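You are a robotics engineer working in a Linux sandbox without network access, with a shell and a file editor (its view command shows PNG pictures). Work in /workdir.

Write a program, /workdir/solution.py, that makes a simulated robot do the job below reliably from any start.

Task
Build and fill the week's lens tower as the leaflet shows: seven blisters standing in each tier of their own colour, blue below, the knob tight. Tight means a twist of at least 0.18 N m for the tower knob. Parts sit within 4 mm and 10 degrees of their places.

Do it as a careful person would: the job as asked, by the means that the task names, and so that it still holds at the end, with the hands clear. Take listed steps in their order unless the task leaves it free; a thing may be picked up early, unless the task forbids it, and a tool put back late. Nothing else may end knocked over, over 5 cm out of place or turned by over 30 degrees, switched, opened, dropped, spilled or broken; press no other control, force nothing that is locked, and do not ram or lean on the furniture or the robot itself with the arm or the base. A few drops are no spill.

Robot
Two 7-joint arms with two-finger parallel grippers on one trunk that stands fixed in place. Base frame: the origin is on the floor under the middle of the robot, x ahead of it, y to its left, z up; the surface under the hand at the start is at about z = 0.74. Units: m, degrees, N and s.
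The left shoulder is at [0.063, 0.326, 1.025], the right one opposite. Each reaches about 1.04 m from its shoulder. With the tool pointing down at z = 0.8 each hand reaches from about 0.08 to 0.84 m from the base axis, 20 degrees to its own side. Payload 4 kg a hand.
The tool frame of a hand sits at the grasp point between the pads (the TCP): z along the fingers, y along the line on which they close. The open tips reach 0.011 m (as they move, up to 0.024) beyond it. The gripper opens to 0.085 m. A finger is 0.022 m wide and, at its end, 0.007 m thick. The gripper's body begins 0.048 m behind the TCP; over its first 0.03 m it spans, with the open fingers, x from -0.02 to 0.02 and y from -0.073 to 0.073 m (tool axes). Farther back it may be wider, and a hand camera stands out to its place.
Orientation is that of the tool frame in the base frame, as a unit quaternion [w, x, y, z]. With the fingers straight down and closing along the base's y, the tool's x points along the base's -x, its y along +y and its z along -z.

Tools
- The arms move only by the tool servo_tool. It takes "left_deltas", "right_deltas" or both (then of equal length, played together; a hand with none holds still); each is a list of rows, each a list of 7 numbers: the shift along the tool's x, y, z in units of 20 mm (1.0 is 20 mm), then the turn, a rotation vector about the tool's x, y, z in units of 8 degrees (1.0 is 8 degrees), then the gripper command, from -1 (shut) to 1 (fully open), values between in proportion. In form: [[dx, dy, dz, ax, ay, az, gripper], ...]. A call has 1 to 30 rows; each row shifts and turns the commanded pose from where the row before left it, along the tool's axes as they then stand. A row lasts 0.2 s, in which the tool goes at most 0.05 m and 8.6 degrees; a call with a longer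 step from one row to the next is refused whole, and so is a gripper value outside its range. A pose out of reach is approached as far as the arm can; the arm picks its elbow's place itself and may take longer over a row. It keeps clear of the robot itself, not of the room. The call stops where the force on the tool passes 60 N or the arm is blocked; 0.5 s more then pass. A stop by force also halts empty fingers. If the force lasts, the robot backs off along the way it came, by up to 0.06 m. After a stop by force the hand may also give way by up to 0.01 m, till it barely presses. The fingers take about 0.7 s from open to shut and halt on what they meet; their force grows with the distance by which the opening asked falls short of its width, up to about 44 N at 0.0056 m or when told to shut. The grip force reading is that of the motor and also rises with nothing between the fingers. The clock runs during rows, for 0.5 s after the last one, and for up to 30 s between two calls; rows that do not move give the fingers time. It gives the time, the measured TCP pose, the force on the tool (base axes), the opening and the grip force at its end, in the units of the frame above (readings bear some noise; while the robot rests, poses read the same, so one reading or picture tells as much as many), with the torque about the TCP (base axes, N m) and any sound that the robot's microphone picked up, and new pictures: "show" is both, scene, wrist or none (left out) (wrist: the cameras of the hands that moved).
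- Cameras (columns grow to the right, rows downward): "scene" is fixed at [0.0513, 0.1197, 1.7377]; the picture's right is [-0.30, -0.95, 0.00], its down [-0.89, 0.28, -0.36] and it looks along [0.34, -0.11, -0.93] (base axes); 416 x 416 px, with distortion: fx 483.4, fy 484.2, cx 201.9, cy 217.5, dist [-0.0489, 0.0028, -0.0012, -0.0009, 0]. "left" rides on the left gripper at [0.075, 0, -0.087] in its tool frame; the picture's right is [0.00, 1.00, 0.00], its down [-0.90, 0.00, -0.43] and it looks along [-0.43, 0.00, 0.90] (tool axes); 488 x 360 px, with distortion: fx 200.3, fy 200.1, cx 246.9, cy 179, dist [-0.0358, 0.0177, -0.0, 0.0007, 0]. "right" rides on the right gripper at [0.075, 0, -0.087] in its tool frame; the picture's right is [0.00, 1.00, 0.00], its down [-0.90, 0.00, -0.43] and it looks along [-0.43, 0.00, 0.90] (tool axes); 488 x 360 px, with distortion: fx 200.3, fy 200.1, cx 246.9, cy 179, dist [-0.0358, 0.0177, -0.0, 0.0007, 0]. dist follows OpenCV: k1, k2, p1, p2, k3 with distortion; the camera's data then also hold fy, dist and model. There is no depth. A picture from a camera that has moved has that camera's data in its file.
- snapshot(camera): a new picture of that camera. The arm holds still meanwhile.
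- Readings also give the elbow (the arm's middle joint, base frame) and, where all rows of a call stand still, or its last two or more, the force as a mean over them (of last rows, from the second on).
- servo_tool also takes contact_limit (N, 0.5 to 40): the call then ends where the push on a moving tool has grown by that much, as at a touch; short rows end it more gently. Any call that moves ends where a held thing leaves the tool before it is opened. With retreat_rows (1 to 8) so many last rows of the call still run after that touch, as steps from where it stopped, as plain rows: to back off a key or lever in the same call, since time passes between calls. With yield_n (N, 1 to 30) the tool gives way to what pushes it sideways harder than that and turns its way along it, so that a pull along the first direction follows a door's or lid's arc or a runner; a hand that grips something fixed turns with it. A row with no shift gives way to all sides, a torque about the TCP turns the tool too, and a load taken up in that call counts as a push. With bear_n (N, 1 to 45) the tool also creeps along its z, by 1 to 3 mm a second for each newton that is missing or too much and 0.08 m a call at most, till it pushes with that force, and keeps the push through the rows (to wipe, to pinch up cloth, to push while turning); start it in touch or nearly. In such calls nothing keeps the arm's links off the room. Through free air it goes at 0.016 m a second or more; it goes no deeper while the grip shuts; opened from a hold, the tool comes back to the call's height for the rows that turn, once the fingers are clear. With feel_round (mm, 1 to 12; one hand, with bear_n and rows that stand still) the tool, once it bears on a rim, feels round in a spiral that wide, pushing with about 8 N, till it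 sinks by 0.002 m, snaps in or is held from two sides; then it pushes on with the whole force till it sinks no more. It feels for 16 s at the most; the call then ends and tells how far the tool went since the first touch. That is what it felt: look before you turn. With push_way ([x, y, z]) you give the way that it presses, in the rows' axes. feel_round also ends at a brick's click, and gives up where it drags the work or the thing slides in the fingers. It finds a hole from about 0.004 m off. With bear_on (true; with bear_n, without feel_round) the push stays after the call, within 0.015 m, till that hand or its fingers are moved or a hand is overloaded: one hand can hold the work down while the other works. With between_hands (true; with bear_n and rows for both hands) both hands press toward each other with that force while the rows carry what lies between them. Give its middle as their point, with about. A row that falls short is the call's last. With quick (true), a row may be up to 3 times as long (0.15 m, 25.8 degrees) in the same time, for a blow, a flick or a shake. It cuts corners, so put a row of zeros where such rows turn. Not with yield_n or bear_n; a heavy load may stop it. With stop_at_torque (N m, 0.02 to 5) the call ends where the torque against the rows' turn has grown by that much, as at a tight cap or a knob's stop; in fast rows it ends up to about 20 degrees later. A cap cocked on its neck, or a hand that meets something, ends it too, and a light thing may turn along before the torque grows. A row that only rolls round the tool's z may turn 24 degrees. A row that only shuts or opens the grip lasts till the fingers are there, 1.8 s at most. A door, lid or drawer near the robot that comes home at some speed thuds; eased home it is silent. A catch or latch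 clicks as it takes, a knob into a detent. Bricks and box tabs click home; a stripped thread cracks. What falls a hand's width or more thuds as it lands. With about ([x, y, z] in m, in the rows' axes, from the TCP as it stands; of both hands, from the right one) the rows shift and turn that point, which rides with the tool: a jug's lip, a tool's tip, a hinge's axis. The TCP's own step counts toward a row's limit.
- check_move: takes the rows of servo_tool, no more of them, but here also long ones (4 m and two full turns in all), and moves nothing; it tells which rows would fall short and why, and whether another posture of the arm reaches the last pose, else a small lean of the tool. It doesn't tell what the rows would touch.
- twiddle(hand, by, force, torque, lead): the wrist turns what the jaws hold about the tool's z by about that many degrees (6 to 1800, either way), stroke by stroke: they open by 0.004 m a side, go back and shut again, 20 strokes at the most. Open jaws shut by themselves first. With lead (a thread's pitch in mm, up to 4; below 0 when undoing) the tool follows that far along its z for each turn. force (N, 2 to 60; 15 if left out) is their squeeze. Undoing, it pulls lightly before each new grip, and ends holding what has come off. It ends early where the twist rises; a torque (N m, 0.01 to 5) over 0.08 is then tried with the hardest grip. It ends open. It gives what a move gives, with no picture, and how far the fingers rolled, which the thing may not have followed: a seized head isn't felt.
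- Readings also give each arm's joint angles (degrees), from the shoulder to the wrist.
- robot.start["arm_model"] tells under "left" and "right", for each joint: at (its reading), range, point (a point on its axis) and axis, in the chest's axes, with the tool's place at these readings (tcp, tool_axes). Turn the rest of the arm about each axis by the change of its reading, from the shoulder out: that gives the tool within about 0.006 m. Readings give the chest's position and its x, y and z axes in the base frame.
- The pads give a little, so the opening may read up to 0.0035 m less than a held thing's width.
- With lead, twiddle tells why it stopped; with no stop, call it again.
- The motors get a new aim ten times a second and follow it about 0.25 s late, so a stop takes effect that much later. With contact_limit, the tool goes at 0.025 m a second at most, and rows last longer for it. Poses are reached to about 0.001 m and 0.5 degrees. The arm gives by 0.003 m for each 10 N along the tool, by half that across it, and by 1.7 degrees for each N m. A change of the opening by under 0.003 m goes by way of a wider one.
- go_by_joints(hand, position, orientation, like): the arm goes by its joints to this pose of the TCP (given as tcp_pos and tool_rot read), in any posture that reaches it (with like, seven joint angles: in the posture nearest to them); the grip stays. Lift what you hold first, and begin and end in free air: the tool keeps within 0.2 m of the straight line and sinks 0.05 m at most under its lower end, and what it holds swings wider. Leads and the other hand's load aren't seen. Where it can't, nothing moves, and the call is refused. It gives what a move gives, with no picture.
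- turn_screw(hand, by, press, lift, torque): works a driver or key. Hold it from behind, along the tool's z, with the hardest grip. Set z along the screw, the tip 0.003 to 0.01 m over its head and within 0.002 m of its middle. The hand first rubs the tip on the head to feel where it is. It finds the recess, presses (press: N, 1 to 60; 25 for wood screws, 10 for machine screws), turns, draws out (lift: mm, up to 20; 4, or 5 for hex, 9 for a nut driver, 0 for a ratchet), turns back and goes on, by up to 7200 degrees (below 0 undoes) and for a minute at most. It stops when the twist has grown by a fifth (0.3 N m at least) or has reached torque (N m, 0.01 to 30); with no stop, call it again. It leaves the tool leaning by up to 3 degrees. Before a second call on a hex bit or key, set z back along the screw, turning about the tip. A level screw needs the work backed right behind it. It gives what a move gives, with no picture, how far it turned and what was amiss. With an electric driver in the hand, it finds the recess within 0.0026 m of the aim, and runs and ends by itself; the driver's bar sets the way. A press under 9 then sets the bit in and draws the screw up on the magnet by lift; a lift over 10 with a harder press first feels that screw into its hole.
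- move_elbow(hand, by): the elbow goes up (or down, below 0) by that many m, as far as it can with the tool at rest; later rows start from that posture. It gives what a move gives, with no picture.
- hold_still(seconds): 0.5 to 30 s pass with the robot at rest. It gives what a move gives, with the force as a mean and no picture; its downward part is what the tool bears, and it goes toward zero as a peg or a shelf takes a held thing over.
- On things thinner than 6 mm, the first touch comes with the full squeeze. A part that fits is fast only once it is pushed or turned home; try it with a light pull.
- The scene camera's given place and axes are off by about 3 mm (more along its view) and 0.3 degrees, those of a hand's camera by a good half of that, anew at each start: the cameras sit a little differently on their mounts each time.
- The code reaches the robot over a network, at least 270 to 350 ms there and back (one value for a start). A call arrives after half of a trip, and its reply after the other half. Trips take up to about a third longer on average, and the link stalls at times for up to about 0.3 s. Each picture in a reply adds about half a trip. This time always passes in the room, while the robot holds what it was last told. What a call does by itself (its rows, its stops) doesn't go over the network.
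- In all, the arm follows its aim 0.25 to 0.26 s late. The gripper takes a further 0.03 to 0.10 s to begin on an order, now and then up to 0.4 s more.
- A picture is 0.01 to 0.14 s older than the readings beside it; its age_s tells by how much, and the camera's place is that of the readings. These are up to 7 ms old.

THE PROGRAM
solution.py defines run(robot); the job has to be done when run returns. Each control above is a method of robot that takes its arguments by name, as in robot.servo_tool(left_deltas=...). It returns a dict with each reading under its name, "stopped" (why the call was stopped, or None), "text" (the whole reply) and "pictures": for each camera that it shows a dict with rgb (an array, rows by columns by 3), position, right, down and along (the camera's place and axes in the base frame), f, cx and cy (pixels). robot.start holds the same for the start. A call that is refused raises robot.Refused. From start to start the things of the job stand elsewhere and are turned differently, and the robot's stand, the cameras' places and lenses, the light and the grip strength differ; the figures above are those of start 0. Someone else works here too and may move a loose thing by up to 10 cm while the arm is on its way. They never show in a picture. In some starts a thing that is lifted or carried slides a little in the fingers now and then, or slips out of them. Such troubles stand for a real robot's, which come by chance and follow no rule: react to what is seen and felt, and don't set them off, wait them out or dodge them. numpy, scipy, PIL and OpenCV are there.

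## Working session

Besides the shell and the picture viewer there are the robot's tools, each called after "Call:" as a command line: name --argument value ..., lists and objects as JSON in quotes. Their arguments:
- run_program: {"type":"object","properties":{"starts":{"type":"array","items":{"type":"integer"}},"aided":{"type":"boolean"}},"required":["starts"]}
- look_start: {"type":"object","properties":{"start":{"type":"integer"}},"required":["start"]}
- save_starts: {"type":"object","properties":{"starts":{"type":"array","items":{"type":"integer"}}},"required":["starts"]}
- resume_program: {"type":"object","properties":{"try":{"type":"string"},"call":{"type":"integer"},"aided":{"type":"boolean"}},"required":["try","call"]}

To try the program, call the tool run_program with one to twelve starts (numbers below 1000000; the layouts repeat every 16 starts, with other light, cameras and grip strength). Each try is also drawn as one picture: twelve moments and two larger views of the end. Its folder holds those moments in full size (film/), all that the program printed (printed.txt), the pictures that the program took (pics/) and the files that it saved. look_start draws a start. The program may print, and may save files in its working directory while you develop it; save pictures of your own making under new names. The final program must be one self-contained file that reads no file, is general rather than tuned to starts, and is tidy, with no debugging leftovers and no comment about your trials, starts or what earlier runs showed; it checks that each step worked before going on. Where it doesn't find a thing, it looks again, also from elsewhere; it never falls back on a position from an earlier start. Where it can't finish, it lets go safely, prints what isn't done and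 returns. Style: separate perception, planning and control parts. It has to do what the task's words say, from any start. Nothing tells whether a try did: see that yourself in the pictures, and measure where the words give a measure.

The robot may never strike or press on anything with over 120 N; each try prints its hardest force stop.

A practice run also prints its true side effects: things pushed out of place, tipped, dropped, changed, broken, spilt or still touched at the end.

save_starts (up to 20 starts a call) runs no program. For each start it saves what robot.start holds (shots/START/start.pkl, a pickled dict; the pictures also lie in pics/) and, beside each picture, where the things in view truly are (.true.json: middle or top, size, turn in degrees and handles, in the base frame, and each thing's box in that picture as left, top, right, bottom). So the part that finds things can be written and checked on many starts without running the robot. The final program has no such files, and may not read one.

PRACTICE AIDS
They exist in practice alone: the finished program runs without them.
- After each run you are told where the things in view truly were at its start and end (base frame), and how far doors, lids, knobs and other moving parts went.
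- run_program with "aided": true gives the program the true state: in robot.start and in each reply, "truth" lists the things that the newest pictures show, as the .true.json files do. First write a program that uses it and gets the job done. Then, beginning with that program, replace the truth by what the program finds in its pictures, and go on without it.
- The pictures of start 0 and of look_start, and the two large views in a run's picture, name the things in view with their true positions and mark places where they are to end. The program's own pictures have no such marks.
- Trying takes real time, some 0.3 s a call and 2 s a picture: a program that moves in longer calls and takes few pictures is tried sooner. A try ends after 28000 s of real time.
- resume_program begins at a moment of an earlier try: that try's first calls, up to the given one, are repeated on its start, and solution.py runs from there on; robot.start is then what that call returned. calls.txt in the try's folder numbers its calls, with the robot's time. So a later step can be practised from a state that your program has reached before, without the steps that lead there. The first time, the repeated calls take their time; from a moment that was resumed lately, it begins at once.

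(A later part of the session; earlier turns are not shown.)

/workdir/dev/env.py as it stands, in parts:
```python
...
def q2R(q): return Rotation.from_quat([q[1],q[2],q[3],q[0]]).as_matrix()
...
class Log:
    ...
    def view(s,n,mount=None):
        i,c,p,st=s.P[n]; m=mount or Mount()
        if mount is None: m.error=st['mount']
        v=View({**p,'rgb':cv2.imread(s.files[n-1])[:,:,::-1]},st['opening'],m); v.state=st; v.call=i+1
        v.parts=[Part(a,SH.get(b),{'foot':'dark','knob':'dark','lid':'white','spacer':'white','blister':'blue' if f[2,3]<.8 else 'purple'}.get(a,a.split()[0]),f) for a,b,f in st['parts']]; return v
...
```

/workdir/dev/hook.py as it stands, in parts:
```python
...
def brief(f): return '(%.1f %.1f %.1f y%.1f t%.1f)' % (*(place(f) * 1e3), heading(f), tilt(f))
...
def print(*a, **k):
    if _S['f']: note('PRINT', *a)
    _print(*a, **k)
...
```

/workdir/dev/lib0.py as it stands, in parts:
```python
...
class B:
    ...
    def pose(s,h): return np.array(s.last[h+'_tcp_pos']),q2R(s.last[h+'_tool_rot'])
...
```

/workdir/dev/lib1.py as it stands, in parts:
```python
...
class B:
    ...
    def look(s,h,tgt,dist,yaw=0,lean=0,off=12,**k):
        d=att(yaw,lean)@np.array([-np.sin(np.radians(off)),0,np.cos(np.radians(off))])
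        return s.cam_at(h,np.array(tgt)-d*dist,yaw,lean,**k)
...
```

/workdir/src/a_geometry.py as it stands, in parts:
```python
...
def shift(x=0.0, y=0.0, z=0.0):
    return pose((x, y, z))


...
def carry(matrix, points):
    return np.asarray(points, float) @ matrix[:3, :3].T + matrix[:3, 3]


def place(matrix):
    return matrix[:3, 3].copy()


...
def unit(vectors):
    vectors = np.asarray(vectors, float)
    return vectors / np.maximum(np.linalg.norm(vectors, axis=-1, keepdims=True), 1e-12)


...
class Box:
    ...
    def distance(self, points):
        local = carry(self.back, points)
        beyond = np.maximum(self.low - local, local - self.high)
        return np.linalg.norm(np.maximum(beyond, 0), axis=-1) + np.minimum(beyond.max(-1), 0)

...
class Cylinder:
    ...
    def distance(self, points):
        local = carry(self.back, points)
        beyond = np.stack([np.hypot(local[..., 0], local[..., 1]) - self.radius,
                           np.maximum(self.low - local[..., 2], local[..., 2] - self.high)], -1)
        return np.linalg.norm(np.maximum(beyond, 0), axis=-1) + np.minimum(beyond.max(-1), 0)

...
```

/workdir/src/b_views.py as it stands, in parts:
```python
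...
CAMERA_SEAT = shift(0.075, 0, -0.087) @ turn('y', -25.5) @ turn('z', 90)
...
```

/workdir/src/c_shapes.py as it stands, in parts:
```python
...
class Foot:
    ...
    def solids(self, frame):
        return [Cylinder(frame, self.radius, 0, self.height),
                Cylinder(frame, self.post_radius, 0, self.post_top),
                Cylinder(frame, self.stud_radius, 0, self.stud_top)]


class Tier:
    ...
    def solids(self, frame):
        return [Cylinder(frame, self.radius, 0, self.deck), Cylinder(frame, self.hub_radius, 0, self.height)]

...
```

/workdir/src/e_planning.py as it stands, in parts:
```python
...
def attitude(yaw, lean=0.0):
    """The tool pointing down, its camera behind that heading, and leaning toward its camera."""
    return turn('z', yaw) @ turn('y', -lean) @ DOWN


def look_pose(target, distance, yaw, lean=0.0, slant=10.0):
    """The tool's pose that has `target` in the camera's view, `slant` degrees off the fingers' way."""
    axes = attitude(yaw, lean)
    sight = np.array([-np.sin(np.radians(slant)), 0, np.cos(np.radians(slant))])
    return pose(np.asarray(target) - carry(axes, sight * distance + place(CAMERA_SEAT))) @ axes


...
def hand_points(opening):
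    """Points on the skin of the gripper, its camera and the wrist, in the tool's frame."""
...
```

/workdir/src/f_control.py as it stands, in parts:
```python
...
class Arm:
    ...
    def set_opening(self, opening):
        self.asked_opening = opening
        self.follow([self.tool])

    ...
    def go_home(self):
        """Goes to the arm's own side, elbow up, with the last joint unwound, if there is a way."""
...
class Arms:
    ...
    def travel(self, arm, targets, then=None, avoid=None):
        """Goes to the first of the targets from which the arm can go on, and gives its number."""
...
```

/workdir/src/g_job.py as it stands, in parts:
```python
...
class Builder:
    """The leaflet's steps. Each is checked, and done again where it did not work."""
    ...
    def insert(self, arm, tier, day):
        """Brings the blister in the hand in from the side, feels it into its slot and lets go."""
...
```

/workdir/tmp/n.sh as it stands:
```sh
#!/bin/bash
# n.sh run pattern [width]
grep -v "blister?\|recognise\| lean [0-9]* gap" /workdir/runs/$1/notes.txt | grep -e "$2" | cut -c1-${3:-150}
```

View /workdir/tmp/a.png

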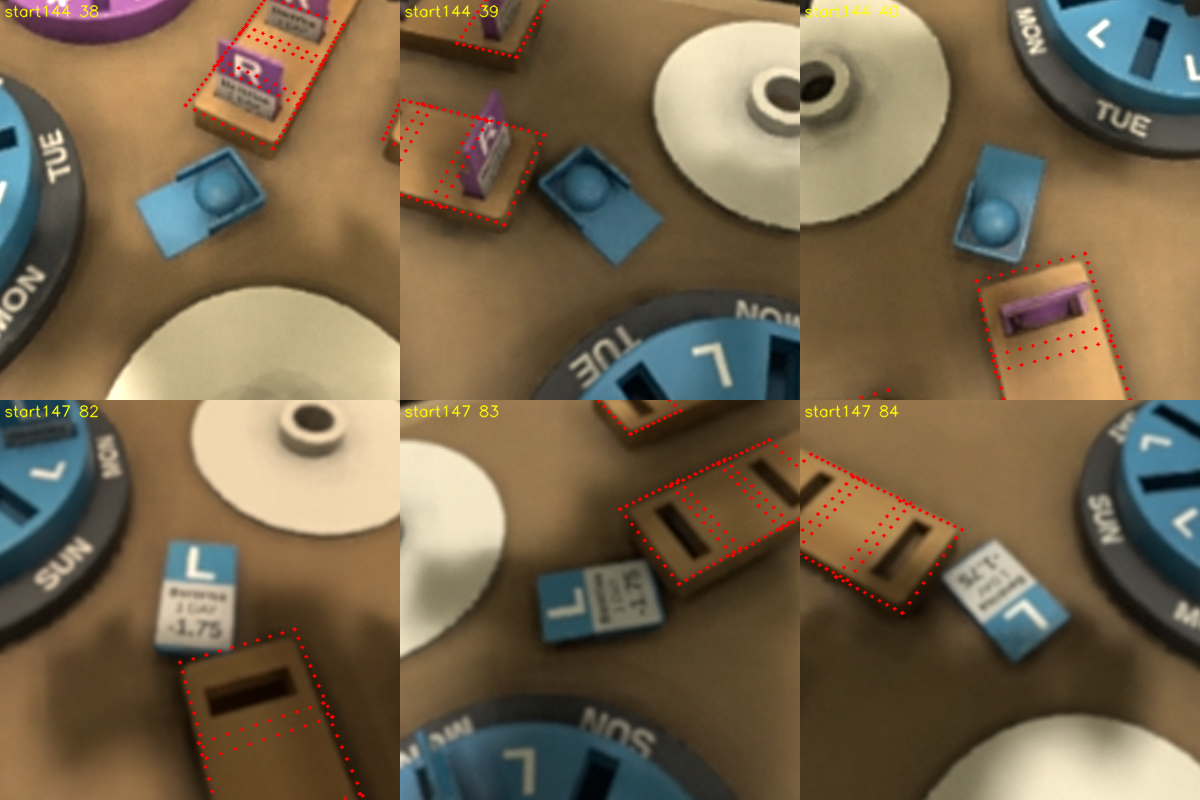

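```bash
cd /workdir; cat runs/032_start147/printed.txt | head -60; tmp/n.sh 032_start147 '^\[\(4[0-9][0-9]\|5[5-9][0-9]\|6[0-9][0-9]\|7[0-4][0-9]\) ' 170 | grep -v 'standing?\|tower\|label\|insert'
```

```text
far part is back
test drop
test drop
there is no room to grip the blue blister
the blue blister could not be picked up
test drop
the blue blister slipped out of the left hand
the blue blister slipped out of the left hand
the blue blister slipped out of the left hand
the blue blister does not go into its slot
 call
    if _S['n'] > _CAP[0] or _tm.time() - _T0 > _CAP[1]: raise RuntimeError('dev cap')
                                                        ^^^^^^^^^^^^^^^^^^^^^^^^^^^^^
RuntimeError: dev cap

[405 729 p81 w15] fallen? 0.85 share 0.52 (390.5 92.4 752.6 y50.2 t91.3) (390.9 92.3 754.8 y8.7 t93.2)
[405 729 p81 w15]    TRUE lies [382.  72. 752.] yaw 160.0 tilt 90 err [ 0.7 -1.1  1.5]
[405 729 p81 w15] find again blue blister [381.5  71.5 763. ] 3 ('(390.9 92.4 753.5 y8.7 t90.0)', False)
[408 742 p81 w15] grip blue blister left rank 1 w 28 lean 48 (380.5 65.2 775.4 y-110.9 t138.0)
[410 747 p81 w15] touched [1.  1.  3.8] [-0.1  0.8  0.7]
[423 783 p84 w16] fallen? 0.82 share 0.59 (389.8 93.3 752.2 y-52.8 t90.6) (390.7 92.5 755.2 y-23.2 t93.7)
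[423 783 p84 w16]    TRUE lies [382.  72. 752.] yaw 160.0 tilt 90 err [ 0.7 -1.   1.7]
[423 783 p84 w16] find again blue blister [382.7  70.9 763. ] 3 ('(390.7 92.6 753.7 y-23.2 t90.0)', False)
[426 796 p84 w16] grip blue blister left rank 1 w 28 lean 40 (380.2 64.2 774.2 y-110.3 t130.0)
[428 800 p84 w16] touched [ 0.3 -1.4 19.9] [0.  0.1 0.5]
[438 815 p87 w17] fallen? 0.81 share 0.61 (390.5 92.7 751.7 y51.6 t90.2) (391.0 92.4 755.3 y-11.4 t93.9)
[438 815 p87 w17]    TRUE lies [382.  72. 752.] yaw 160.0 tilt 90 err [ 0.8 -1.1  1.7]
[438 815 p87 w17] find again blue blister [382.7  71.  763. ] 3 ('(391.0 92.4 753.7 y-11.4 t90.0)', False)
[440 820 p87 w17] grip blue blister left rank 2.45 w 28 lean 45 (382.4 69.9 775.1 y69.2 t135.0)
[442 825 p87 w17] touched [ 1.  -0.5  5.4] [-1.   0.5 -0.1]
[452 841 p90 w17] fallen? 0.82 share 0.51 (389.6 92.8 749.8 y119.0 t88.3) (391.6 93.3 752.8 y63.3 t90.5)
[452 841 p90 w17]    TRUE lies [382.  72. 752.] yaw 160.0 tilt 90 err [ 1.4 -0.2  0.7]
[452 841 p90 w17] find again blue blister [382.8  70.9 763. ] 3 ('(391.6 93.3 752.7 y63.3 t90.0)', False)
[454 847 p90 w17] grip blue blister left rank 1 w 28 lean 40 (380.8 65.0 773.2 y-110.8 t130.0)
[456 851 p90 w17] touched [-0.2 -1.8 20. ] [-0.3  1.  -0.1]
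[466 866 p93 w18] fallen? 0.81 share 0.59 (390.4 92.8 751.9 y159.9 t89.9) (391.1 92.2 754.8 y-10.1 t93.5)
[466 866 p93 w18]    TRUE lies [382.  72. 752.] yaw 160.0 tilt 90 err [ 0.8 -1.2  1.4]
[466 866 p93 w18] find again blue blister [383.4  71.8 763. ] 3 ('(391.1 92.2 753.4 y169.9 t90.0)', False)
[468 872 p93 w18] grip blue blister left rank 2.45 w 28 lean 45 (382.5 69.8 774.8 y68.9 t135.0)
[470 876 p93 w18] touched [ 0.8 -1.   5.4] [ 0.3  0.8 -0.8]
[480 891 p96 w18] fallen? 0.82 share 0.42 (389.4 93.3 749.5 y87.8 t89.0) (390.8 93.5 753.1 y59.4 t91.3)
[480 891 p96 w18]    TRUE lies [382.  72. 752.] yaw 160.0 tilt 90 err [ 0.2 -0.6 -2.1]
[480 891 p96 w18] find again blue blister [382.8  70.8 763. ] 3 ('(389.4 93.3 749.9 y-92.2 t90.0)', False)
[482 897 p96 w18] grip blue blister left rank 1 w 28 lean 48 (380.2 65.6 771.7 y-108.4 t138.0)
[484 902 p96 w18] touched [0.3 2.3 3.5] [-0.9 -0.7  1.3]
[494 917 p99 w18] fallen? 0.82 share 0.63 (391.0 92.6 752.4 y-5.7 t90.9) (391.6 91.9 754.6 y-4.3 t92.6)
[494 917 p99 w18]    TRUE lies [382.  72. 752.] yaw 160.0 tilt 90 err [ 1.1 -1.4  1.6]
[494 917 p99 w18] find again blue blister [382.2  71.4 763. ] 3 ('(391.6 91.9 753.6 y175.7 t90.0)', False)
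[496 923 p99 w18] grip blue blister left rank 2.45 w 28 lean 45 (382.8 69.6 775.0 y68.3 t135.0)
[498 928 p99 w19] touched [ 1.1 -0.9  6.1] [-0.7  0.2  0.8]
[557 1031 p112 w20] fallen? 0.85 share 0.50 (388.8 93.8 749.4 y103.2 t87.1) (390.1 93.6 754.4 y22.1 t92.4)
[557 1031 p112 w20]    TRUE lies [383.  73. 752.] yaw 161.0 tilt 90 err [-0.2 -1.2  1.4]
[557 1031 p112 w20]    TRUE lies [442.  33. 807.] yaw 152.0 tilt 0 err [-59.2  38.8 -53.6]
[557 1031 p112 w20] find again blue blister [383.   71.7 763. ] 3 ('(390.1 93.6 753.4 y22.3 t90.0)', False)
[559 1038 p112 w20] grip blue blister left rank 1 w 28 lean 40 (380.5 64.9 774.0 y-108.4 t130.0)
[561 1042 p112 w20] touched [-0.2  0.6 14. ] [-0.1  0.2  1.6]
[571 1057 p115 w21] fallen? 0.81 share 0.60 (390.4 93.4 750.0 y156.0 t87.7) (390.6 93.1 754.7 y-9.5 t93.2)
[571 1057 p115 w21]    TRUE lies [383.  73. 752.] yaw 161.0 tilt 90 err [-0.  -1.5  1.4]
[571 1057 p115 w21]    TRUE lies [442.  33. 807.] yaw 153.0 tilt 0 err [-59.   38.5 -53.6]
[571 1057 p115 w21] find again blue blister [382.8  71.8 763. ] 3 ('(390.6 93.1 753.4 y-9.5 t90.0)', False)
[574 1070 p115 w21] grip blue blister left rank 1 w 28 lean 40 (380.5 64.6 773.9 y-109.5 t130.0)
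[576 1074 p115 w21] touched [ 1.1  0.1 17.6] [1.4 0.3 0.4]
[586 1089 p118 w21] fallen? 0.82 share 0.59 (389.9 93.4 751.5 y166.8 t89.3) (390.5 93.1 754.9 y-14.7 t93.5)
[586 1089 p118 w21]    TRUE lies [383.  73. 752.] yaw 161.0 tilt 90 err [-0.1 -1.6  1.5]
[586 1089 p118 w21]    TRUE lies [442.  33. 807.] yaw 153.0 tilt 0 err [-59.1  38.4 -53.5]
[586 1089 p118 w21] find again blue blister [383.   71.5 763. ] 3 ('(390.6 93.1 753.5 y-14.7 t90.0)', False)
[588 1095 p118 w21] grip blue blister left rank 2.45 w 28 lean 45 (382.5 70.4 775.0 y70.5 t135.0)
[590 1100 p118 w21] touched [ 0.1 -0.8  3.6] [0.8 0.6 1.2]
[592 1102 p118 w21] closed 0.3 [-0.5 -0.5  2.1] [4.  0.9 5.2]
[603 1118 p121 w22] fallen? 0.79 share 0.56 (401.8 88.2 750.7 y78.6 t89.8) (402.4 88.9 752.8 y-56.6 t91.6)
[603 1118 p121 w22]    TRUE lies [394.  68. 752.] yaw 162.0 tilt 90 err [ 0.9 -0.9  0.2]
[603 1118 p121 w22]    TRUE lies [443.  33. 807.] yaw 153.0 tilt 0 err [-48.1  34.1 -54.8]
[603 1118 p121 w22] find again blue blister [382.9  71.4 763. ] 3 ('(402.4 88.9 752.2 y123.5 t90.0)', False)
[605 1123 p121 w22] grip blue blister left rank 2.0 w 28 lean 90 (398.0 75.9 772.8 y-109.0 t180.0)
[609 1130 p121 w22] closed 28.0 [0.9 0.8 0.7] [ 0.2 -0.4 -0.3]
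[614 1142 p121 w22] put down blue blister False (551.5 209.9 752.0 y150.0 t90.0) True [-3.1 -1.2 -0.1] [ 0.9  0.4 -0.5]
[625 1158 p124 w23] fallen? 0.79 share 0.53 (547.4 207.8 749.9 y122.9 t88.1) (548.2 208.4 755.7 y-38.7 t93.9)
[625 1158 p124 w23]    TRUE lies [537. 189. 752.] yaw 150.0 tilt 90 err [-0.1 -0.5  2.1]
[625 1158 p124 w23]    TRUE lies [443.  33. 807.] yaw 153.0 tilt 0 err [ 93.9 155.5 -52.9]
[625 1158 p124 w23] find again blue blister [540. 190. 763.] 3 ('(548.2 208.5 754.1 y141.1 t90.0)', False)
[628 1170 p124 w23] grip blue blister left rank 1 w 28 lean 48 (533.8 183.2 775.9 y-119.6 t138.0)
[631 1175 p124 w23] closed 27.9 [-0.8 -0.8  0. ] [-0.6  0.5  0.8]
[632 1178 p124 w23] servo_tool stopped stopped in row 6 (left hand): the held thing left the tool; the commanded pose is now the measured one [0.5343, 0.1846, 0.8388] [0.
[632 1178 p124 w23] PRINT the blue blister slipped out of the left hand
[651 1206 p130 w24] fallen? 0.77 share 0.50 (548.1 209.6 744.3 y139.0 t81.4) (548.1 209.2 751.1 y71.6 t89.3)
[651 1206 p130 w24]    TRUE lies [537. 190. 752.] yaw 152.0 tilt 90 err [ 0.5 -1.2 -0.6]
[651 1206 p130 w24]    TRUE lies [443.  33. 807.] yaw 153.0 tilt 0 err [ 94.5 155.8 -55.6]
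[651 1206 p130 w24] find again blue blister [536.5 188.6 763. ] 3 ('(548.1 209.2 751.4 y-106.7 t90.0)', False)
[653 1215 p130 w24] grip blue blister left rank 1 w 28 lean 48 (534.7 183.4 773.2 y-117.6 t138.0)
[657 1222 p130 w25] closed 28.0 [-2.2  1.4  1.9] [-0.1  1.   0.5]
[660 1226 p130 w25] servo_tool stopped stopped in row 1 (left hand): the held thing left the tool; the commanded pose is now the measured one [0.5345, 0.1852, 0.8393] [0.
[660 1226 p130 w25] PRINT the blue blister slipped out of the left hand
[673 1246 p134 w25] fallen? 0.76 share 0.52 (547.6 210.4 747.8 y109.3 t84.5) (548.8 209.7 751.6 y164.4 t89.1)
[673 1246 p134 w25]    TRUE lies [538. 191. 752.] yaw 151.0 tilt 90 err [-0.1 -1.5 -0.1]
[673 1246 p134 w25]    TRUE lies [443.  33. 807.] yaw 153.0 tilt 0 err [ 94.9 156.5 -55.1]
[673 1246 p134 w25] find again blue blister [537.7 189.5 763. ] 3 ('(548.8 209.7 751.9 y-15.6 t90.0)', False)
[675 1254 p134 w25] grip blue blister left rank 1 w 28 lean 48 (535.0 184.1 773.8 y-118.3 t138.0)
[682 1266 p134 w26] closed 28.0 [ 2.1 -2.1  2.6] [ 0.2 -0.8  0. ]
[685 1272 p134 w26] servo_tool stopped stopped in row 14 (left hand): the held thing left the tool; the commanded pose is now the measured one [0.5319, 0.1438, 0.8186] [0
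[685 1272 p134 w26] PRINT the blue blister slipped out of the left hand
[704 1297 p140 w27] fallen? 0.73 share 0.53 (533.2 153.9 745.2 y174.4 t81.6) (532.4 154.7 751.3 y119.8 t88.4)
[704 1297 p140 w27]    TRUE lies [530. 132. 752.] yaw 173.0 tilt 90 err [-0.2 -0.1 -0.1]
[704 1297 p140 w27]    TRUE lies [443.  33. 807.] yaw 153.0 tilt 0 err [ 86.8  98.9 -55.1]
[704 1297 p140 w27] find again blue blister [531.5 148.2 763. ] 3 ('(532.4 154.7 751.9 y119.9 t90.0)', False)
[706 1302 p140 w27] grip blue blister left rank 2.0 w 28 lean 90 (530.8 141.1 772.6 y83.4 t180.0)
[710 1310 p140 w27] closed 28.2 [ 0.  -0.4 -0.4] [-0.1 -0.2  0.1]
[715 1323 p140 w27] put down blue blister False (520.1 133.5 752.0 y-60.0 t90.0) True [-1.2  0.5 -0.4] [-0.4  0.7  0.1]
[726 1339 p143 w28] fallen? 0.72 share 0.51 (519.8 135.4 749.8 y-7.7 t88.3) (518.9 134.9 751.4 y-23.0 t88.9)
[726 1339 p143 w28]    TRUE lies [540. 148. 752.] yaw -60.0 tilt 90 err [-1.1 -1.8 -0.1]
[726 1339 p143 w28]    TRUE lies [443.  33. 807.] yaw 153.0 tilt 0 err [ 95.9 113.2 -55.1]
[726 1339 p143 w28] find again blue blister [540. 145. 763.] 3 ('(518.9 134.9 751.9 y157.0 t90.0)', False)
[728 1346 p143 w28] grip blue blister left rank 1 w 28 lean 48 (544.3 149.1 773.7 y29.2 t138.0)
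[731 1352 p143 w28] closed 28.2 [ 0.4 -0.2 -0.4] [0.3 0.5 0.2]
[736 1363 p143 w29] put down blue blister True (480.0 160.0 748.0 y-60.0 t0.0) True [ 0.7 -0.7 -0.6] [-1.  -0.6 -0.1]
[741 1372 p144 w29] refit blister share 0.94 [-0.2 -1.2  0. ] (479.8 158.8 748.0 y-61.1 t0.0)
[741 1372 p144 w29] grip blue blister left rank 0 w 2 lean 8 (478.2 155.8 804.1 y118.9 t172.0)
[747 1380 p144 w29] closed 2.3 [ 0.3 -0.7 -1. ] [-0.3 -0.5  0.2]
```

```bash
cd /workdir; cat dev/hook.py | head -80; python - <<'E'
import sys; sys.path.insert(0,'/workdir/dev')
from env import *
L=Log('032_start147')
for c in (410,428,442,456,470,484,498,561,576,590):
    e=L.L[c-1]
    print(c,{k:(v if k not in('pics','state','args') else '') for k,v in e.items()} if c==410 else '')
E
```

```text
# ---------------- development hooks ----------------
import pickle as _pk, traceback as _tb, time as _tm
np.set_printoptions(precision=1, suppress=True, linewidth=200)
_T0 = _tm.time(); _CAP = [1400, 3600]
_S = {'t': 0.0, 'n': 0, 'pic': 0, 'log': [], 'f': None, 'job': None}
def brief(f): return '(%.1f %.1f %.1f y%.1f t%.1f)' % (*(place(f) * 1e3), heading(f), tilt(f))
def note(*a):
    t = '[%d %.0f p%d w%.0f] ' % (_S['n'], _S['t'], _S['pic'], (_tm.time() - _T0) / 60) + ' '.join(str(x) for x in a)
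    if _S['f']: _S['f'].write(t + '\n'); _S['f'].flush()
    elif _S.get('echo'): print(t)
class _Proxy:
    def __init__(s, r): s._r = r; s.start = r.start; s.Refused = r.Refused
    def __getattr__(s, name):
        def call(**k):
            _S['n'] += 1
            if _S['n'] > _CAP[0] or _tm.time() - _T0 > _CAP[1]: raise RuntimeError('dev cap')
            k = _S.get('tamper', lambda n, k: k)(name, k)
            try: rep = getattr(s._r, name)(**k)
            except s.Refused as e:
                note('REFUSED', name, str(e)[:300]); _S['log'].append({'name': name, 'args': k, 'refused': str(e)}); raise
            _S['t'] = rep.get('time', _S['t'])
            e = {'name': name, 'args': k, 'reply': {a: b for a, b in rep.items() if a != 'pictures'}, 'pics': {}}
            for c, p in (rep.get('pictures') or {}).items():
                _S['pic'] += 1
                e['pics'][c] = {**{a: b for a, b in p.items() if a != 'rgb'}, 'no': _S['pic']}
            j = _S['job']
            if e['pics'] and j is not None and k.get('camera') in ('left', 'right'):
                a = j.arms.both[k['camera'] == 'right']
                e['state'] = dict(tool=a.tool, opening=a.opening, mount=a.mount.error.copy(), hold=a.hold if a.load else None, load=a.load.name if a.load else None,
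                                  parts=[(p.name, type(p.shape).__name__, p.pose) for p in j.scene.parts()])
            if name == 'check_move' and 'every row' not in rep['text']: note('check', rep['text'][:260].replace('\n', ' '))
            if name in ('twiddle',) or (rep.get('stopped') and ('contact_limit' not in k or 'left the' in rep['stopped'])): note(name, 'stopped', rep.get('stopped'), rep.get('left_tcp_pos'), rep.get('right_tcp_pos'))
            for key in rep:
                if 'sound' in key and rep[key]: note('SOUND', rep[key])
            if e['pics'] and 'truth' in rep and e.get('state') and e['state']['load']:
                F = a.tool @ a.hold; sh = a.load.shape; mid = carry(F, (0, 0, sh.height / 2))
                T = [t for t in rep['truth'] if a.load.name.split()[-1] in t['name'] and 'centre' in t]
                if T:
                    t = min(T, key=lambda t: np.linalg.norm(np.array(t['centre']) - mid))
                    note('   TRUE hold', a.load.name, F[:3, :3].T @ (np.array(t['centre']) - mid) * 1e3, 'z %.0f' % (F[2, 3] * 1e3), {k: v for k, v in t.items() if k not in ('name', 'centre', 'box', 'handles', 'size', 'foot_top_z')})
            if e['pics'] and 'truth' in rep: _S.setdefault('truths', []).append(rep['truth'])
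            _S['log'].append(e)
            return rep
        return call
_init = Builder.__init__
def _init2(self, robot): _init(self, robot); _S['job'] = self
Builder.__init__ = _init2
_identify = Scout.identify
def _identify2(self, part, views, spot):
    found = _identify(self, part, views, spot)
    known = [p.middle() for p in self.scene.parts(without=part) if p.shape is part.shape]
    words = {'lid': 'lid', 'spacer': 'ring'}.get(part.name, part.name).split(); seen = []
    for T in _S.get('truths', [])[-len(views):]:
        for t in T:
            if all(w in t['name'] for w in words) and 'centre' in t and all(np.linalg.norm(np.array(t['centre']) - k) > 0.008 for k in known + seen):
                c = np.array(t['centre']); seen.append(c)
                note('   TRUE lies', c * 1e3, 'yaw', t.get('yaw'), 'tilt', t.get('tilt'), 'err', found and (carry(found[0], UP * part.shape.height / 2) - c) * 1e3)
    return found
Scout.identify = _identify2
_run = run
_print = print
def print(*a, **k):
    if _S['f']: note('PRINT', *a)
    _print(*a, **k)
def run(robot):
    _S['f'] = open('notes.txt', 'w'); t0 = _tm.process_time()
    try: _run(_Proxy(robot))
    except Exception:
        note(_tb.format_exc()); _print(_tb.format_exc()[-200:])
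    note('end cpu %.0f' % (_tm.process_time() - t0))
    _pk.dump(_S['log'], open('log.pkl', 'wb'))
410 {'name': 'servo_tool', 'args': '', 'reply': {'stopped': "stopped in row 15 (left hand): the force on the tool changed by as much as was asked; the commanded pose now lies on the row's line, as far along as the tool got", 'text': "time: 746.7\nleft_tcp_pos: [0.3816, 0.0677, 0.7784]\nleft_tool_rot: [-0.201, 0.768, 0.531, 0.296]\nleft_ft_force: [-0.1, 0.8, 0.7]\nleft_wrist_torque: [-0.04, 0.0, 0.0]\nleft_opening: 0.0388\nleft_grasp_force: 0.1\nleft_joint angles: [65.0, 54.4, 5.9, 91.8, -150.8, -65.8, 30.5]\nleft_elbow: [0.2078, 0.0202, 1.2671]\nright_tcp_pos: [0.3565, -0.4602, 1.0599]\nright_tool_rot: [0.002, 0.61, 0.792, 0.002]\nright_ft_force: [-0.4, -0.3, -0.1]\nright_wrist_torque: [0.05, 0.03, -0.01]\nright_opening: 0.0853\nright_grasp_force: 0.1\nright_joint angles: [-0.9, 1.8, 24.2, 102.3, -0.9, 75.8, 130.1]\nright_elbow: [0.0776, -0.3328, 1.4439]\nleft joints allow a turn about the tool's z of: [170.0, -220.0]\nchest position: [-0.0, -0.0002, 1.0249]\nchest axes: [[1.0, 0.0, 0.0], [0.0, 1.0, 0.0], [0.0, 0.0, 1.0]]\nstopped in row 15 (left hand): the force on the tool changed by as much as was asked; the commanded pose now lies on the row's line, as far along as the tool got", 'time': 746.7, 'left_tcp_pos': [0.3816, 0.0677, 0.7784], 'left_tool_rot': [-0.201, 0.768, 0.531, 0.296], 'left_ft_force': [-0.1, 0.8, 0.7], 'left_wrist_torque': [-0.04, 0.0, 0.0], 'left_opening': 0.0388, 'left_grasp_force': 0.1, 'left_joint angles': [65.0, 54.4, 5.9, 91.8, -150.8, -65.8, 30.5], 'left_elbow': [0.2078, 0.0202, 1.2671], 'right_tcp_pos': [0.3565, -0.4602, 1.0599], 'right_tool_rot': [0.002, 0.61, 0.792, 0.002], 'right_ft_force': [-0.4, -0.3, -0.1], 'right_wrist_torque': [0.05, 0.03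, -0.01], 'right_opening': 0.0853, 'right_grasp_force': 0.1, 'right_joint angles': [-0.9, 1.8, 24.2, 102.3, -0.9, 75.8, 130.1], 'right_elbow': [0.0776, -0.3328, 1.4439], "left joints allow a turn about the tool's z of": [170.0, -220.0], 'chest position': [-0.0, -0.0002, 1.0249], 'chest axes': [[1.0, 0.0, 0.0], [0.0, 1.0, 0.0], [0.0, 0.0, 1.0]], 'stopped in row 15 (left hand)': "the force on the tool changed by as much as was asked; the commanded pose now lies on the row's line, as far along as the tool got", 'truth': [{'name': 'tower foot', 'centre': [0.471, 0.0, 0.829], 'size': [0.148, 0.148, 0.162], 'yaw': -90.0, 'tilt': 0, 'foot_top_z': [0.748, 0.91]}, {'name': 'blue tier', 'centre': [0.471, 0.0, 0.781], 'size': [0.118, 0.118, 0.034], 'yaw': 64.0, 'tilt': 0, 'foot_top_z': [0.764, 0.798]}, {'name': 'spacer ring', 'centre': [0.462, 0.297, 0.761], 'size': [0.031, 0.029, 0.026], 'yaw': -177.0, 'tilt': 0, 'foot_top_z': [0.748, 0.774]}, {'name': 'blue lens blister', 'centre': [0.508, 0.016, 0.791], 'size': [0.028, 0.008, 0.046], 'yaw': 25.0, 'tilt': 0, 'foot_top_z': [0.768, 0.814]}, {'name': 'blue lens blister', 'centre': [0.507, -0.018, 0.791], 'size': [0.028, 0.008, 0.046], 'yaw': -26.0, 'tilt': 0, 'foot_top_z': [0.768, 0.814]}, {'name': 'blue lens blister', 'centre': [0.479, -0.04, 0.791], 'size': [0.028, 0.008, 0.046], 'yaw': -79.0, 'tilt': 0, 'foot_top_z': [0.768, 0.814]}, {'name': 'blue lens blister', 'centre': [0.446, -0.031, 0.791], 'size': [0.028, 0.008, 0.046], 'yaw': -129.0, 'tilt': 0, 'foot_top_z': [0.768, 0.814]}, {'name': 'blue lens blister', 'centre': [0.431, -0.001, 0.791], 'size': [0.028, 0.008, 0.046], 'yaw': 179.0, 'tilt': 6, 'foot_top_z': [0.768, 0.814]}, {'name': 'blue lens blister', 'centre': [0.382, 0.072, 0.752], 'size': [0.028, 0.008, 0.046], 'yaw':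 160.0, 'tilt': 90, 'foot_top_z': [0.748, 0.756]}, {'name': 'blue lens blister', 'centre': [0.296, 0.245, 0.775], 'size': [0.028, 0.008, 0.046], 'yaw': 0.0, 'tilt': 0, 'foot_top_z': [0.752, 0.798]}, {'name': 'purple tier', 'centre': [0.496, -0.168, 0.765], 'size': [0.118, 0.118, 0.034], 'yaw': -90.0, 'tilt': 0, 'foot_top_z': [0.748, 0.782]}, {'name': 'spacer ring', 'centre': [0.25, -0.307, 0.761], 'size': [0.031, 0.029, 0.026], 'yaw': 158.0, 'tilt': 0, 'foot_top_z': [0.748, 0.774]}, {'name': 'purple lens blister', 'centre': [0.376, -0.115, 0.775], 'size': [0.028, 0.008, 0.046], 'yaw': -180.0, 'tilt': 0, 'foot_top_z': [0.752, 0.798]}, {'name': 'purple lens blister', 'centre': [0.376, -0.167, 0.775], 'size': [0.028, 0.008, 0.046], 'yaw': -180.0, 'tilt': 0, 'foot_top_z': [0.752, 0.798]}, {'name': 'purple lens blister', 'centre': [0.376, -0.219, 0.775], 'size': [0.028, 0.008, 0.046], 'yaw': -180.0, 'tilt': 0, 'foot_top_z': [0.752, 0.798]}, {'name': 'purple lens blister', 'centre': [0.376, -0.271, 0.775], 'size': [0.028, 0.008, 0.046], 'yaw': -180.0, 'tilt': 0, 'foot_top_z': [0.752, 0.798]}]}, 'pics': ''}
428 
442 
456 
470 
484 
498 
561 
576 
590 
```

```bash
cd /workdir; python - <<'E'
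import sys; sys.path.insert(0,'/workdir/dev')
from env import *
L=Log('032_start147')
v=L.view(84)
for c in (410,428,442,456,470,484,498,561,576,590):
    e=L.L[c-1]; r=e['reply']
    T=pose(r['left_tcp_pos'],q2R(r['left_tool_rot']))
    P=hand_points(r['left_opening']); W=carry(T,P)
    res=[]
    for q in v.parts:
        for s in q.solids():
            d=s.distance(W); res.append((d.min(),q.name,P[d.argmin()]*1e3,place(q.pose)*1e3))
    res.sort(key=lambda a:a[0])
    print(c,r['stopped'][:18],len(e['args']['left_deltas']),brief(T),r['left_joint angles'],r['left_ft_force'],r['left_wrist_torque'])
    for a in res[:2]: print('    %.1f'%(a[0]*1e3),*a[1:])
E
```

```text
410 stopped in row 15  15 (381.6 67.7 778.4 y-110.8 t138.1) [65.0, 54.4, 5.9, 91.8, -150.8, -65.8, 30.5] [-0.1, 0.8, 0.7] [-0.04, 0.0, 0.0]
    2.5 rack [  5.5  -27.4   22.65] [374.91 113.5  752.  ]
    3.7 blue tier [-20.    45.4  -22.35] [470.85  -1.36 764.  ]
428 stopped in row 8 ( 14 (380.4 64.0 793.5 y-110.3 t130.2) [85.9, 64.0, 39.9, 86.7, 4.0, 68.9, -127.0] [0.0, 0.1, 0.5] [-0.01, -0.02, -0.02]
    6.9 blister [-20.   50.2 -48. ] [430.72  -0.25 768.  ]
    9.2 blue tier [-20.   45.2 -22.3] [470.85  -1.36 764.  ]
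442 stopped in row 15  15 (383.3 70.4 779.9 y69.0 t135.5) [59.4, 56.0, -4.2, 90.2, 37.2, 72.0, 23.9] [-1.0, 0.5, -0.1] [-0.06, -0.03, 0.0]
    2.7 rack [ 0.  27.2 22.7] [374.91 113.5  752.  ]
    3.5 blue tier [ 20.  -45.2 -22.3] [470.85  -1.36 764.  ]
456 stopped in row 9 ( 15 (380.7 64.6 792.7 y-110.8 t130.3) [85.0, 63.0, 37.4, 87.5, 6.6, 68.0, -129.6] [-0.3, 1.0, -0.1] [-0.03, 0.01, 0.0]
    7.1 blister [-20.   50.3 -48. ] [430.72  -0.25 768.  ]
    8.9 blue tier [-20.    45.3  -22.32] [470.85  -1.36 764.  ]
470 stopped in row 14  14 (383.1 70.5 779.6 y68.9 t135.1) [58.4, 56.2, -6.2, 90.4, 38.9, 72.7, 22.3] [0.3, 0.8, -0.8] [0.04, 0.0, 0.0]
    2.4 rack [ 0.  27.6 22.6] [374.91 113.5  752.  ]
    3.4 blue tier [ 20.  -45.6 -22.4] [470.85  -1.36 764.  ]
484 stopped in row 15  15 (380.5 69.1 774.7 y-108.2 t138.0) [81.0, 59.5, 34.6, 91.3, 4.1, 61.5, -129.1] [-0.9, -0.7, 1.3] [-0.05, -0.04, -0.05]
    1.1 rack [ 11.   -27.45  22.64] [374.91 113.5  752.  ]
    4.1 blue tier [-20.    45.45 -22.36] [470.85  -1.36 764.  ]
498 stopped in row 14  14 (383.9 70.2 780.5 y68.1 t135.3) [56.6, 56.3, -9.3, 90.5, 41.1, 73.9, 21.4] [-0.7, 0.2, 0.8] [-0.01, -0.04, -0.02]
    2.6 rack [ 0.   27.25 22.69] [374.91 113.5  752.  ]
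    3.3 blue tier [ 20.   -45.25 -22.31] [470.85  -1.36 764.  ]
561 stopped in row 11  15 (380.2 66.7 787.3 y-108.0 t130.4) [84.4, 64.4, 38.6, 86.0, 3.9, 69.5, -129.0] [-0.1, 0.2, 1.6] [-0.07, -0.03, -0.05]
    4.4 blue tier [-20.    45.15 -22.28] [470.85  -1.36 764.  ]
    4.6 blister [-20.    50.15 -48.  ] [430.72  -0.25 768.  ]
576 stopped in row 9 ( 14 (381.8 65.9 791.0 y-109.6 t130.1) [83.1, 62.9, 35.2, 86.3, 7.9, 69.4, -131.0] [1.4, 0.3, 0.4] [-0.05, 0.01, -0.07]
    4.5 blister [-20.    50.25 -48.  ] [430.72  -0.25 768.  ]
    6.5 blue tier [-20.    45.25 -22.31] [470.85  -1.36 764.  ]
590 stopped in row 14  14 (382.9 71.1 778.0 y70.5 t134.9) [56.5, 57.1, -8.8, 89.2, 39.8, 74.8, 20.6] [0.8, 0.6, 1.2] [-0.05, 0.0, 0.01]
    1.8 rack [-5.5  27.55 22.61] [374.91 113.5  752.  ]
    3.2 blue tier [ 20.   -45.55 -22.39] [470.85  -1.36 764.  ]
```

```bash
cd /workdir; cat tmp/mc.py; cat tmp/ed.py; grep -n "def finger_reach" -A8 src/*.py; sed -n 1,110p src/b_views.py
```

```text
import os; os.environ['OMP_NUM_THREADS']=os.environ['OPENBLAS_NUM_THREADS']='1'
import sys,time; sys.path.insert(0,'/workdir/dev')
import env; from env import *
env.note=lambda *a:None
from multiprocessing import Pool
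class A:
    def __init__(s,side): s.side=side
    def effort(s,t): return strain(t,s.side)
def scene_of(run,n):
    P=Log(run).view(n).parts; sc=Scene(); R=[p.pose for p in P if p.name=="rack"]; P+=[Part("rack",RACK,"wood",pose((place(a)+place(b))/2,a[:3,:3])) for a,b in combinations(R,2) if apart(a,b)<0.06]; sc.fixtures=P; return sc
SC=[scene_of('027_start117',110),scene_of('027_start118',84)]
G=blister_grips(0)
def one(i):
    r=np.random.default_rng(i); sc=SC[i%2]; S=sc.solids(); foot=[p for p in sc.fixtures if p.name=='foot'][0].pose
    kind=(i//2)%4
    rest=[turn('x',90),turn('x',-90),turn('y',90),turn('y',-90)][kind]
    while True:
        xy=foot[:2,3]+r.uniform([-0.2,-0.2],[0.06,0.06])
        f=upright((*xy,0),r.uniform(0,360))@rest@shift(z=-0.023)
        pts=carry(f,skin_points(BLISTER)); f=shift(z=MAT_TOP-pts[:,2].min())@f
        if clearance([f],skin_points(BLISTER),S)>0.0005: break
    part=Part('b',BLISTER,'purple',f); h=Handler(None,sc,None); t0=time.time()
    h.arms=type("X",(),{"both":[A(1),A(-1)]}); o=[(0,g.rank) for _,g in h.rank_grips(h.arms.both[0],part,G)]
    return kind,(xy-foot[:2,3])*1e3,o[0] if o else None,time.time()-t0,i
if __name__=='__main__':
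    with Pool(2) as p: R=p.map(one,range(400))
    print(len(G),'grips; time',np.mean([r[3] for r in R]))
    for k in range(4):
        Q=[r for r in R if r[0]==k]; print(k,'none',sum(r[2] is None for r in Q),'cost>8',sum(r[2] is not None and r[2][0]>8 for r in Q),'of',len(Q), 'rank1',sum(r[2] is not None and r[2][1]==1 for r in Q))
    print([(r[4],r[0],np.round(r[1]).tolist()) for r in R if r[2] is None][:40])
def sub(f,a,b,n=1):
    p='/workdir/src/'+f; s=open(p).read()
    assert s.count(a)>=1 and (n is None or s.count(a)==n),(f,s.count(a),a[:60])
    open(p,'w').write(s.replace(a,b))
def cut(f,a,z,b):
    p='/workdir/src/'+f; s=open(p).read()
    assert s.count(a)==1,(f,s.count(a),a[:60]); i=s.index(a); j=s.index(z,i+1) if z else len(s)
    open(p,'w').write(s[:i]+b+s[j:])
src/a_geometry.py:181:def finger_reach(opening):
src/a_geometry.py-182-    """How far the finger tips stand beyond the TCP: they swing on links 57 mm long."""
src/a_geometry.py-183-    swing = (opening / 2 - 5 * MM) / (57 * MM)
src/a_geometry.py-184-    return 24.5 * MM - 57 * MM * (1 - np.sqrt(1 - swing ** 2))
src/a_geometry.py-185-

# ======================================================================================
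# Perception: pictures, and the fitting of outlines to them
# ======================================================================================

WOOD_COLOUR = np.array([1.0, 0.80, 0.53])
FAINT_EDGE = 0.025
CAMERA_SEAT = shift(0.075, 0, -0.087) @ turn('y', -25.5) @ turn('z', 90)


class Mount:
    """How a hand's camera truly sits, relative to where the robot says that it does."""
    DOUBT = np.r_[1.5 * MM, 1.5 * MM, 3.5 * MM, np.radians([0.15] * 3)]

    def __init__(self):
        self.error = np.zeros(6)


def balanced(rgb):
    """The picture, scaled so that the table and the mat have their usual colour."""
    colours = np.maximum(rgb[rgb.shape[0] // 3::3, ::3].reshape(-1, 3).astype(np.float32), 1)
    warm = colours[(colours[:, 0] > 1.25 * colours[:, 2]) & (colours[:, 1] > colours[:, 2]) & (colours[:, 0] > 50)]
    wood = warm if len(warm) > 0.05 * len(colours) else colours
    typical = np.median(wood / wood[:, :1], 0) * np.median(wood[:, 0])
    return (rgb * (WOOD_COLOUR / typical)).astype(np.float32)


class View:
    """One picture of a hand's camera, with the hand's pose at that moment."""

    def __init__(self, picture, opening, mount):
        self.rgb = balanced(picture['rgb'])
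        self.stated = pose(picture['position'],
                           np.array([picture['right'], picture['down'], picture['along']]).T)
        self.focal = np.array([picture['f'], picture.get('fy', picture['f'])])
        self.centre = np.array([picture['cx'], picture['cy']])
        self.lens = np.array(picture.get('dist', [0] * 5), float)
        self.tool, self.opening, self.mount = self.stated @ inverse(CAMERA_SEAT), opening, mount

    @property
    def camera(self):
        return self.stated @ nudge(self.mount.error)

    @property
    def eye(self):
        return place(self.camera)

    def depth(self, points):
        return carry(inverse(self.camera), points)[..., 2]

    def project(self, points, camera=None):
        local = carry(inverse(self.camera if camera is None else camera), points)
        depth = np.maximum(local[..., 2], 1e-3)
        x, y = np.clip(local[..., 0] / depth, -2, 2), np.clip(local[..., 1] / depth, -2, 2)
        k1, k2, p1, p2, k3 = self.lens
        r2 = x * x + y * y
        gain = 1 + r2 * (k1 + r2 * (k2 + r2 * k3))
        bent = np.stack([x * gain + 2 * p1 * x * y + p2 * (r2 + 2 * x * x),
                         y * gain + p1 * (r2 + 2 * y * y) + 2 * p2 * x * y], -1)
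        return bent * self.focal + self.centre

    def at(self, pixels, image=None):
        """Colours at pixel places, given as an array of rows by columns by 2."""
        return cv2.remap(self.rgb if image is None else image, pixels.astype(np.float32), None,
                         cv2.INTER_CUBIC if image is None else cv2.INTER_LINEAR,
                         borderMode=cv2.BORDER_REPLICATE)

    @cached_property
    def slopes(self):
        smooth = cv2.GaussianBlur(self.rgb, (0, 0), 0.8)
        return [cv2.Sobel(smooth, cv2.CV_32F, *order) / 8 for order in ((1, 0), (0, 1))]

    @cached_property
    def colours(self):
        """How much each pixel looks like each of the colours on the table, from 0 to 1."""
        red, green, blue = cv2.split(np.log(cv2.GaussianBlur(self.rgb, (0, 0), 0.6) + 0.04))
        cool, violet, level = blue - red, (red + blue) / 2 - green, np.exp((green + blue) / 2)
        plain = soft(cool, -0.42, -0.25) * soft(cool, 0.5, 0.3) * soft(violet, 0.2, 0.1)
        return {'blue': soft(cool, 0.15, 0.45) * soft(violet, 0.15, 0.05),
                'purple': soft(violet, 0.12, 0.32) * soft(cool, -0.55, -0.35),
                'white': plain * soft(level, 0.55, 0.75),
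                'dark': plain * soft(level, 0.70, 0.50),
                'grey': plain * soft(level, 0.90, 0.65),
                'wood': soft(cool, -0.28, -0.45) * soft(violet, 0.15, 0.05),
                'label': soft(cool, -0.58, -0.35) * soft(cool, 0.45, 0.15) * soft(violet, 0.25, 0.12),
                'light': blue}

    @cached_property
    def open_sight(self):
        """1 in the pixels that show the room, 0 at the rim and where the gripper stands."""
        sight = np.zeros(self.rgb.shape[:2], np.float32)
        sight[3:-3, 3:-3] = 1
        for box in self.own_hand:
            hull = cv2.convexHull(np.round(self.project(box.corners())).astype(np.int32))
            cv2.fillConvexPoly(sight, hull, 0)
        return sight

    @cached_property
    def own_hand(self):
        """The parts of the gripper that stand in the picture."""
        inner, tip = self.opening / 2 - 0.7 * MM, finger_reach(self.opening)
        solids = [Box(self.tool, (-0.022, -0.045, -0.12), (0.022, 0.045, -0.045))]
        for side in (self.tool, self.tool @ turn('z', 180)):
            solids += [Box(side, (-0.0125, inner, tip - 0.04), (0.0125, inner + 0.010, tip + MM)),
                       Box(side, (-0.0125, inner, tip - 0.04), (0.0125, inner + 0.017, tip - 0.016)),
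                       Box(side, (-0.021, min(inner, 0.02), -0.07), (0.021, inner + 0.035, tip - 0.036))]
        return solids

    def sees(self, points, solids=(), margin=3):
        pixels, eye = self.project(points), self.eye
```

```bash
cd /workdir; python - <<'E'
import sys; sys.path.insert(0,'/workdir/dev')
from env import *
# pictures in which the other hand is in view
out=[]
for run in ('032_start200','032_start147','032_start144','032_start150','032_start143'):
    L=Log(run)
    for n,(i,c,p,st) in L.P.items():
        if st is None: continue
        r=L.L[i]['reply']; o='right' if c=='left' else 'left'
        j=i
        while o+'_tcp_pos' not in L.L[j].get('reply',{}): j-=1
        r=L.L[j]['reply']
        T=pose(r[o+'_tcp_pos'],q2R(r[o+'_tool_rot'])); c0=carry(T,(0,0,-0.04))
        d=c0-np.array(p['position']); z=d@p['along']; 
        if z>0.05 and abs(d@p['right']/z)<1.05 and abs(d@p['down']/z)<0.78: out.append((round(z,2),run,n,r[o+'_opening'],round(abs(unit(d)@T[:3,0]),2)))
print(sorted(out)[:30])
E
```

```text
[(np.float64(0.55), '032_start143', 16, 0.0853, np.float64(0.9))]
```

```bash
cd /workdir; cat dev/build.py; cat > dev/hand.py <<'E'

def _run(robot):
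    b = Builder(robot); L, R = b.arms.both
    for a in (L, R): a.go_home()
    T = shift(0.42, 0.02, 1.05) @ attitude(-90, -70)
    T2 = shift(0.42, 0.02, 1.05) @ attitude(90, 70)
    T3 = shift(0.42, 0.02, 1.05) @ attitude(90, -70)
    T4 = shift(0.42, 0.02, 1.05) @ attitude(-90, 70)
    c = [t for t in (T, T2, T3, T4) if t[1, 2] < 0 and t[2, 0] > 0]
    b.arms.travel(L, c)
    mid = carry(L.tool, (0, 0, -0.04))
    b.arms.travel(R, [look_pose(mid, 0.22, y, l, 22) for y, l in ((-90, 0), (90, -30)) if place(look_pose(mid, 0.22, y, l, 22) @ CAMERA_SEAT)[1] < mid[1]])
    for o in (0.085, 0.057, 0.039, 0.017, 0):
        L.set_opening(o); R.look()
E
python dev/build.py dev/hand.py
```

```text
import glob,sys,re
s=''.join(open(f).read() for f in sorted(glob.glob('/workdir/src/*.py')))
if len(sys.argv)>1 and sys.argv[1]=='final':
    s=''.join(l for l in s.splitlines(True) if not l.rstrip().endswith('#D'))
else:
    s+=open('/workdir/dev/hook.py').read()
    for f in sys.argv[1:]: s+=open(f).read()
compile(s,'solution.py','exec')
open('/workdir/solution.py','w').write(s); print(len(s.splitlines()),'lines')
2571 lines
```

Call:
run_program --starts '[0]' --aided true

```text
start 0: the program ran to its end; ended at 18 s after 6 calls; force stops 0; side effects: none; picture: runs/033_start0/film.png
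truly, at the start (base frame, m): tower foot middle [0.471, 0.05, 0.829], turned -90.0 degrees; blue tier middle [0.494, 0.257, 0.765], turned -38.0 degrees; spacer ring middle [0.247, 0.346, 0.761], turned 165.0 degrees; blue lens blister middle [0.376, 0.165, 0.775], turned 0.0 degrees; blue lens blister middle [0.376, 0.217, 0.775], turned 0.0 degrees; blue lens blister middle [0.376, 0.269, 0.775], turned 0.0 degrees; blue lens blister middle [0.376, 0.321, 0.775], turned 0.0 degrees; blue lens blister middle [0.296, 0.191, 0.775], turned 0.0 degrees; blue lens blister middle [0.296, 0.243, 0.775], turned 0.0 degrees; blue lens blister middle [0.296, 0.295, 0.775], turned 0.0 degrees; purple tier middle [0.496, -0.118, 0.765], turned -90.0 degrees; spacer ring middle [0.314, -0.308, 0.753], turned -132.0 degrees; purple lens blister middle [0.376, -0.065, 0.775], turned -180.0 degrees; purple lens blister middle [0.376, -0.117, 0.775], turned -180.0 degrees; purple lens blister middle [0.376, -0.169, 0.775], turned -180.0 degrees; purple lens blister middle [0.376, -0.221, 0.775], turned -180.0 degrees
truly, at the end (base frame, m): tower foot middle [0.471, 0.05, 0.829], turned -90.0 degrees; blue tier middle [0.494, 0.257, 0.765], turned -38.0 degrees; spacer ring middle [0.247, 0.346, 0.761], turned 165.0 degrees; blue lens blister middle [0.376, 0.165, 0.775], turned 0.0 degrees; blue lens blister middle [0.376, 0.217, 0.775], turned 0.0 degrees; blue lens blister middle [0.376, 0.269, 0.775], turned 0.0 degrees; blue lens blister middle [0.376, 0.321, 0.775], turned 0.0 degrees; blue lens blister middle [0.296, 0.191, 0.775], turned 0.0 degrees; blue lens blister middle [0.296, 0.243, 0.775], turned 0.0 degrees; blue lens blister middle [0.296, 0.295, 0.775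], turned 0.0 degrees; purple tier middle [0.496, -0.118, 0.765], turned -90.0 degrees; spacer ring middle [0.314, -0.308, 0.753], turned -132.0 degrees; purple lens blister middle [0.376, -0.065, 0.775], turned -180.0 degrees; purple lens blister middle [0.376, -0.117, 0.775], turned -180.0 degrees; purple lens blister middle [0.376, -0.169, 0.775], turned -180.0 degrees; purple lens blister middle [0.376, -0.221, 0.775], turned -180.0 degrees
^^^^^^^^^^^^^^^^^^^^^^^^^^^^^^^^^^^^^^^^^^^^^^^^^^^^^^^
  File "solution.py", line 1777, in travel
    raise Trouble(f'the {arm.name} arm finds no way')
<run_path>.Trouble: the right arm finds no way
```

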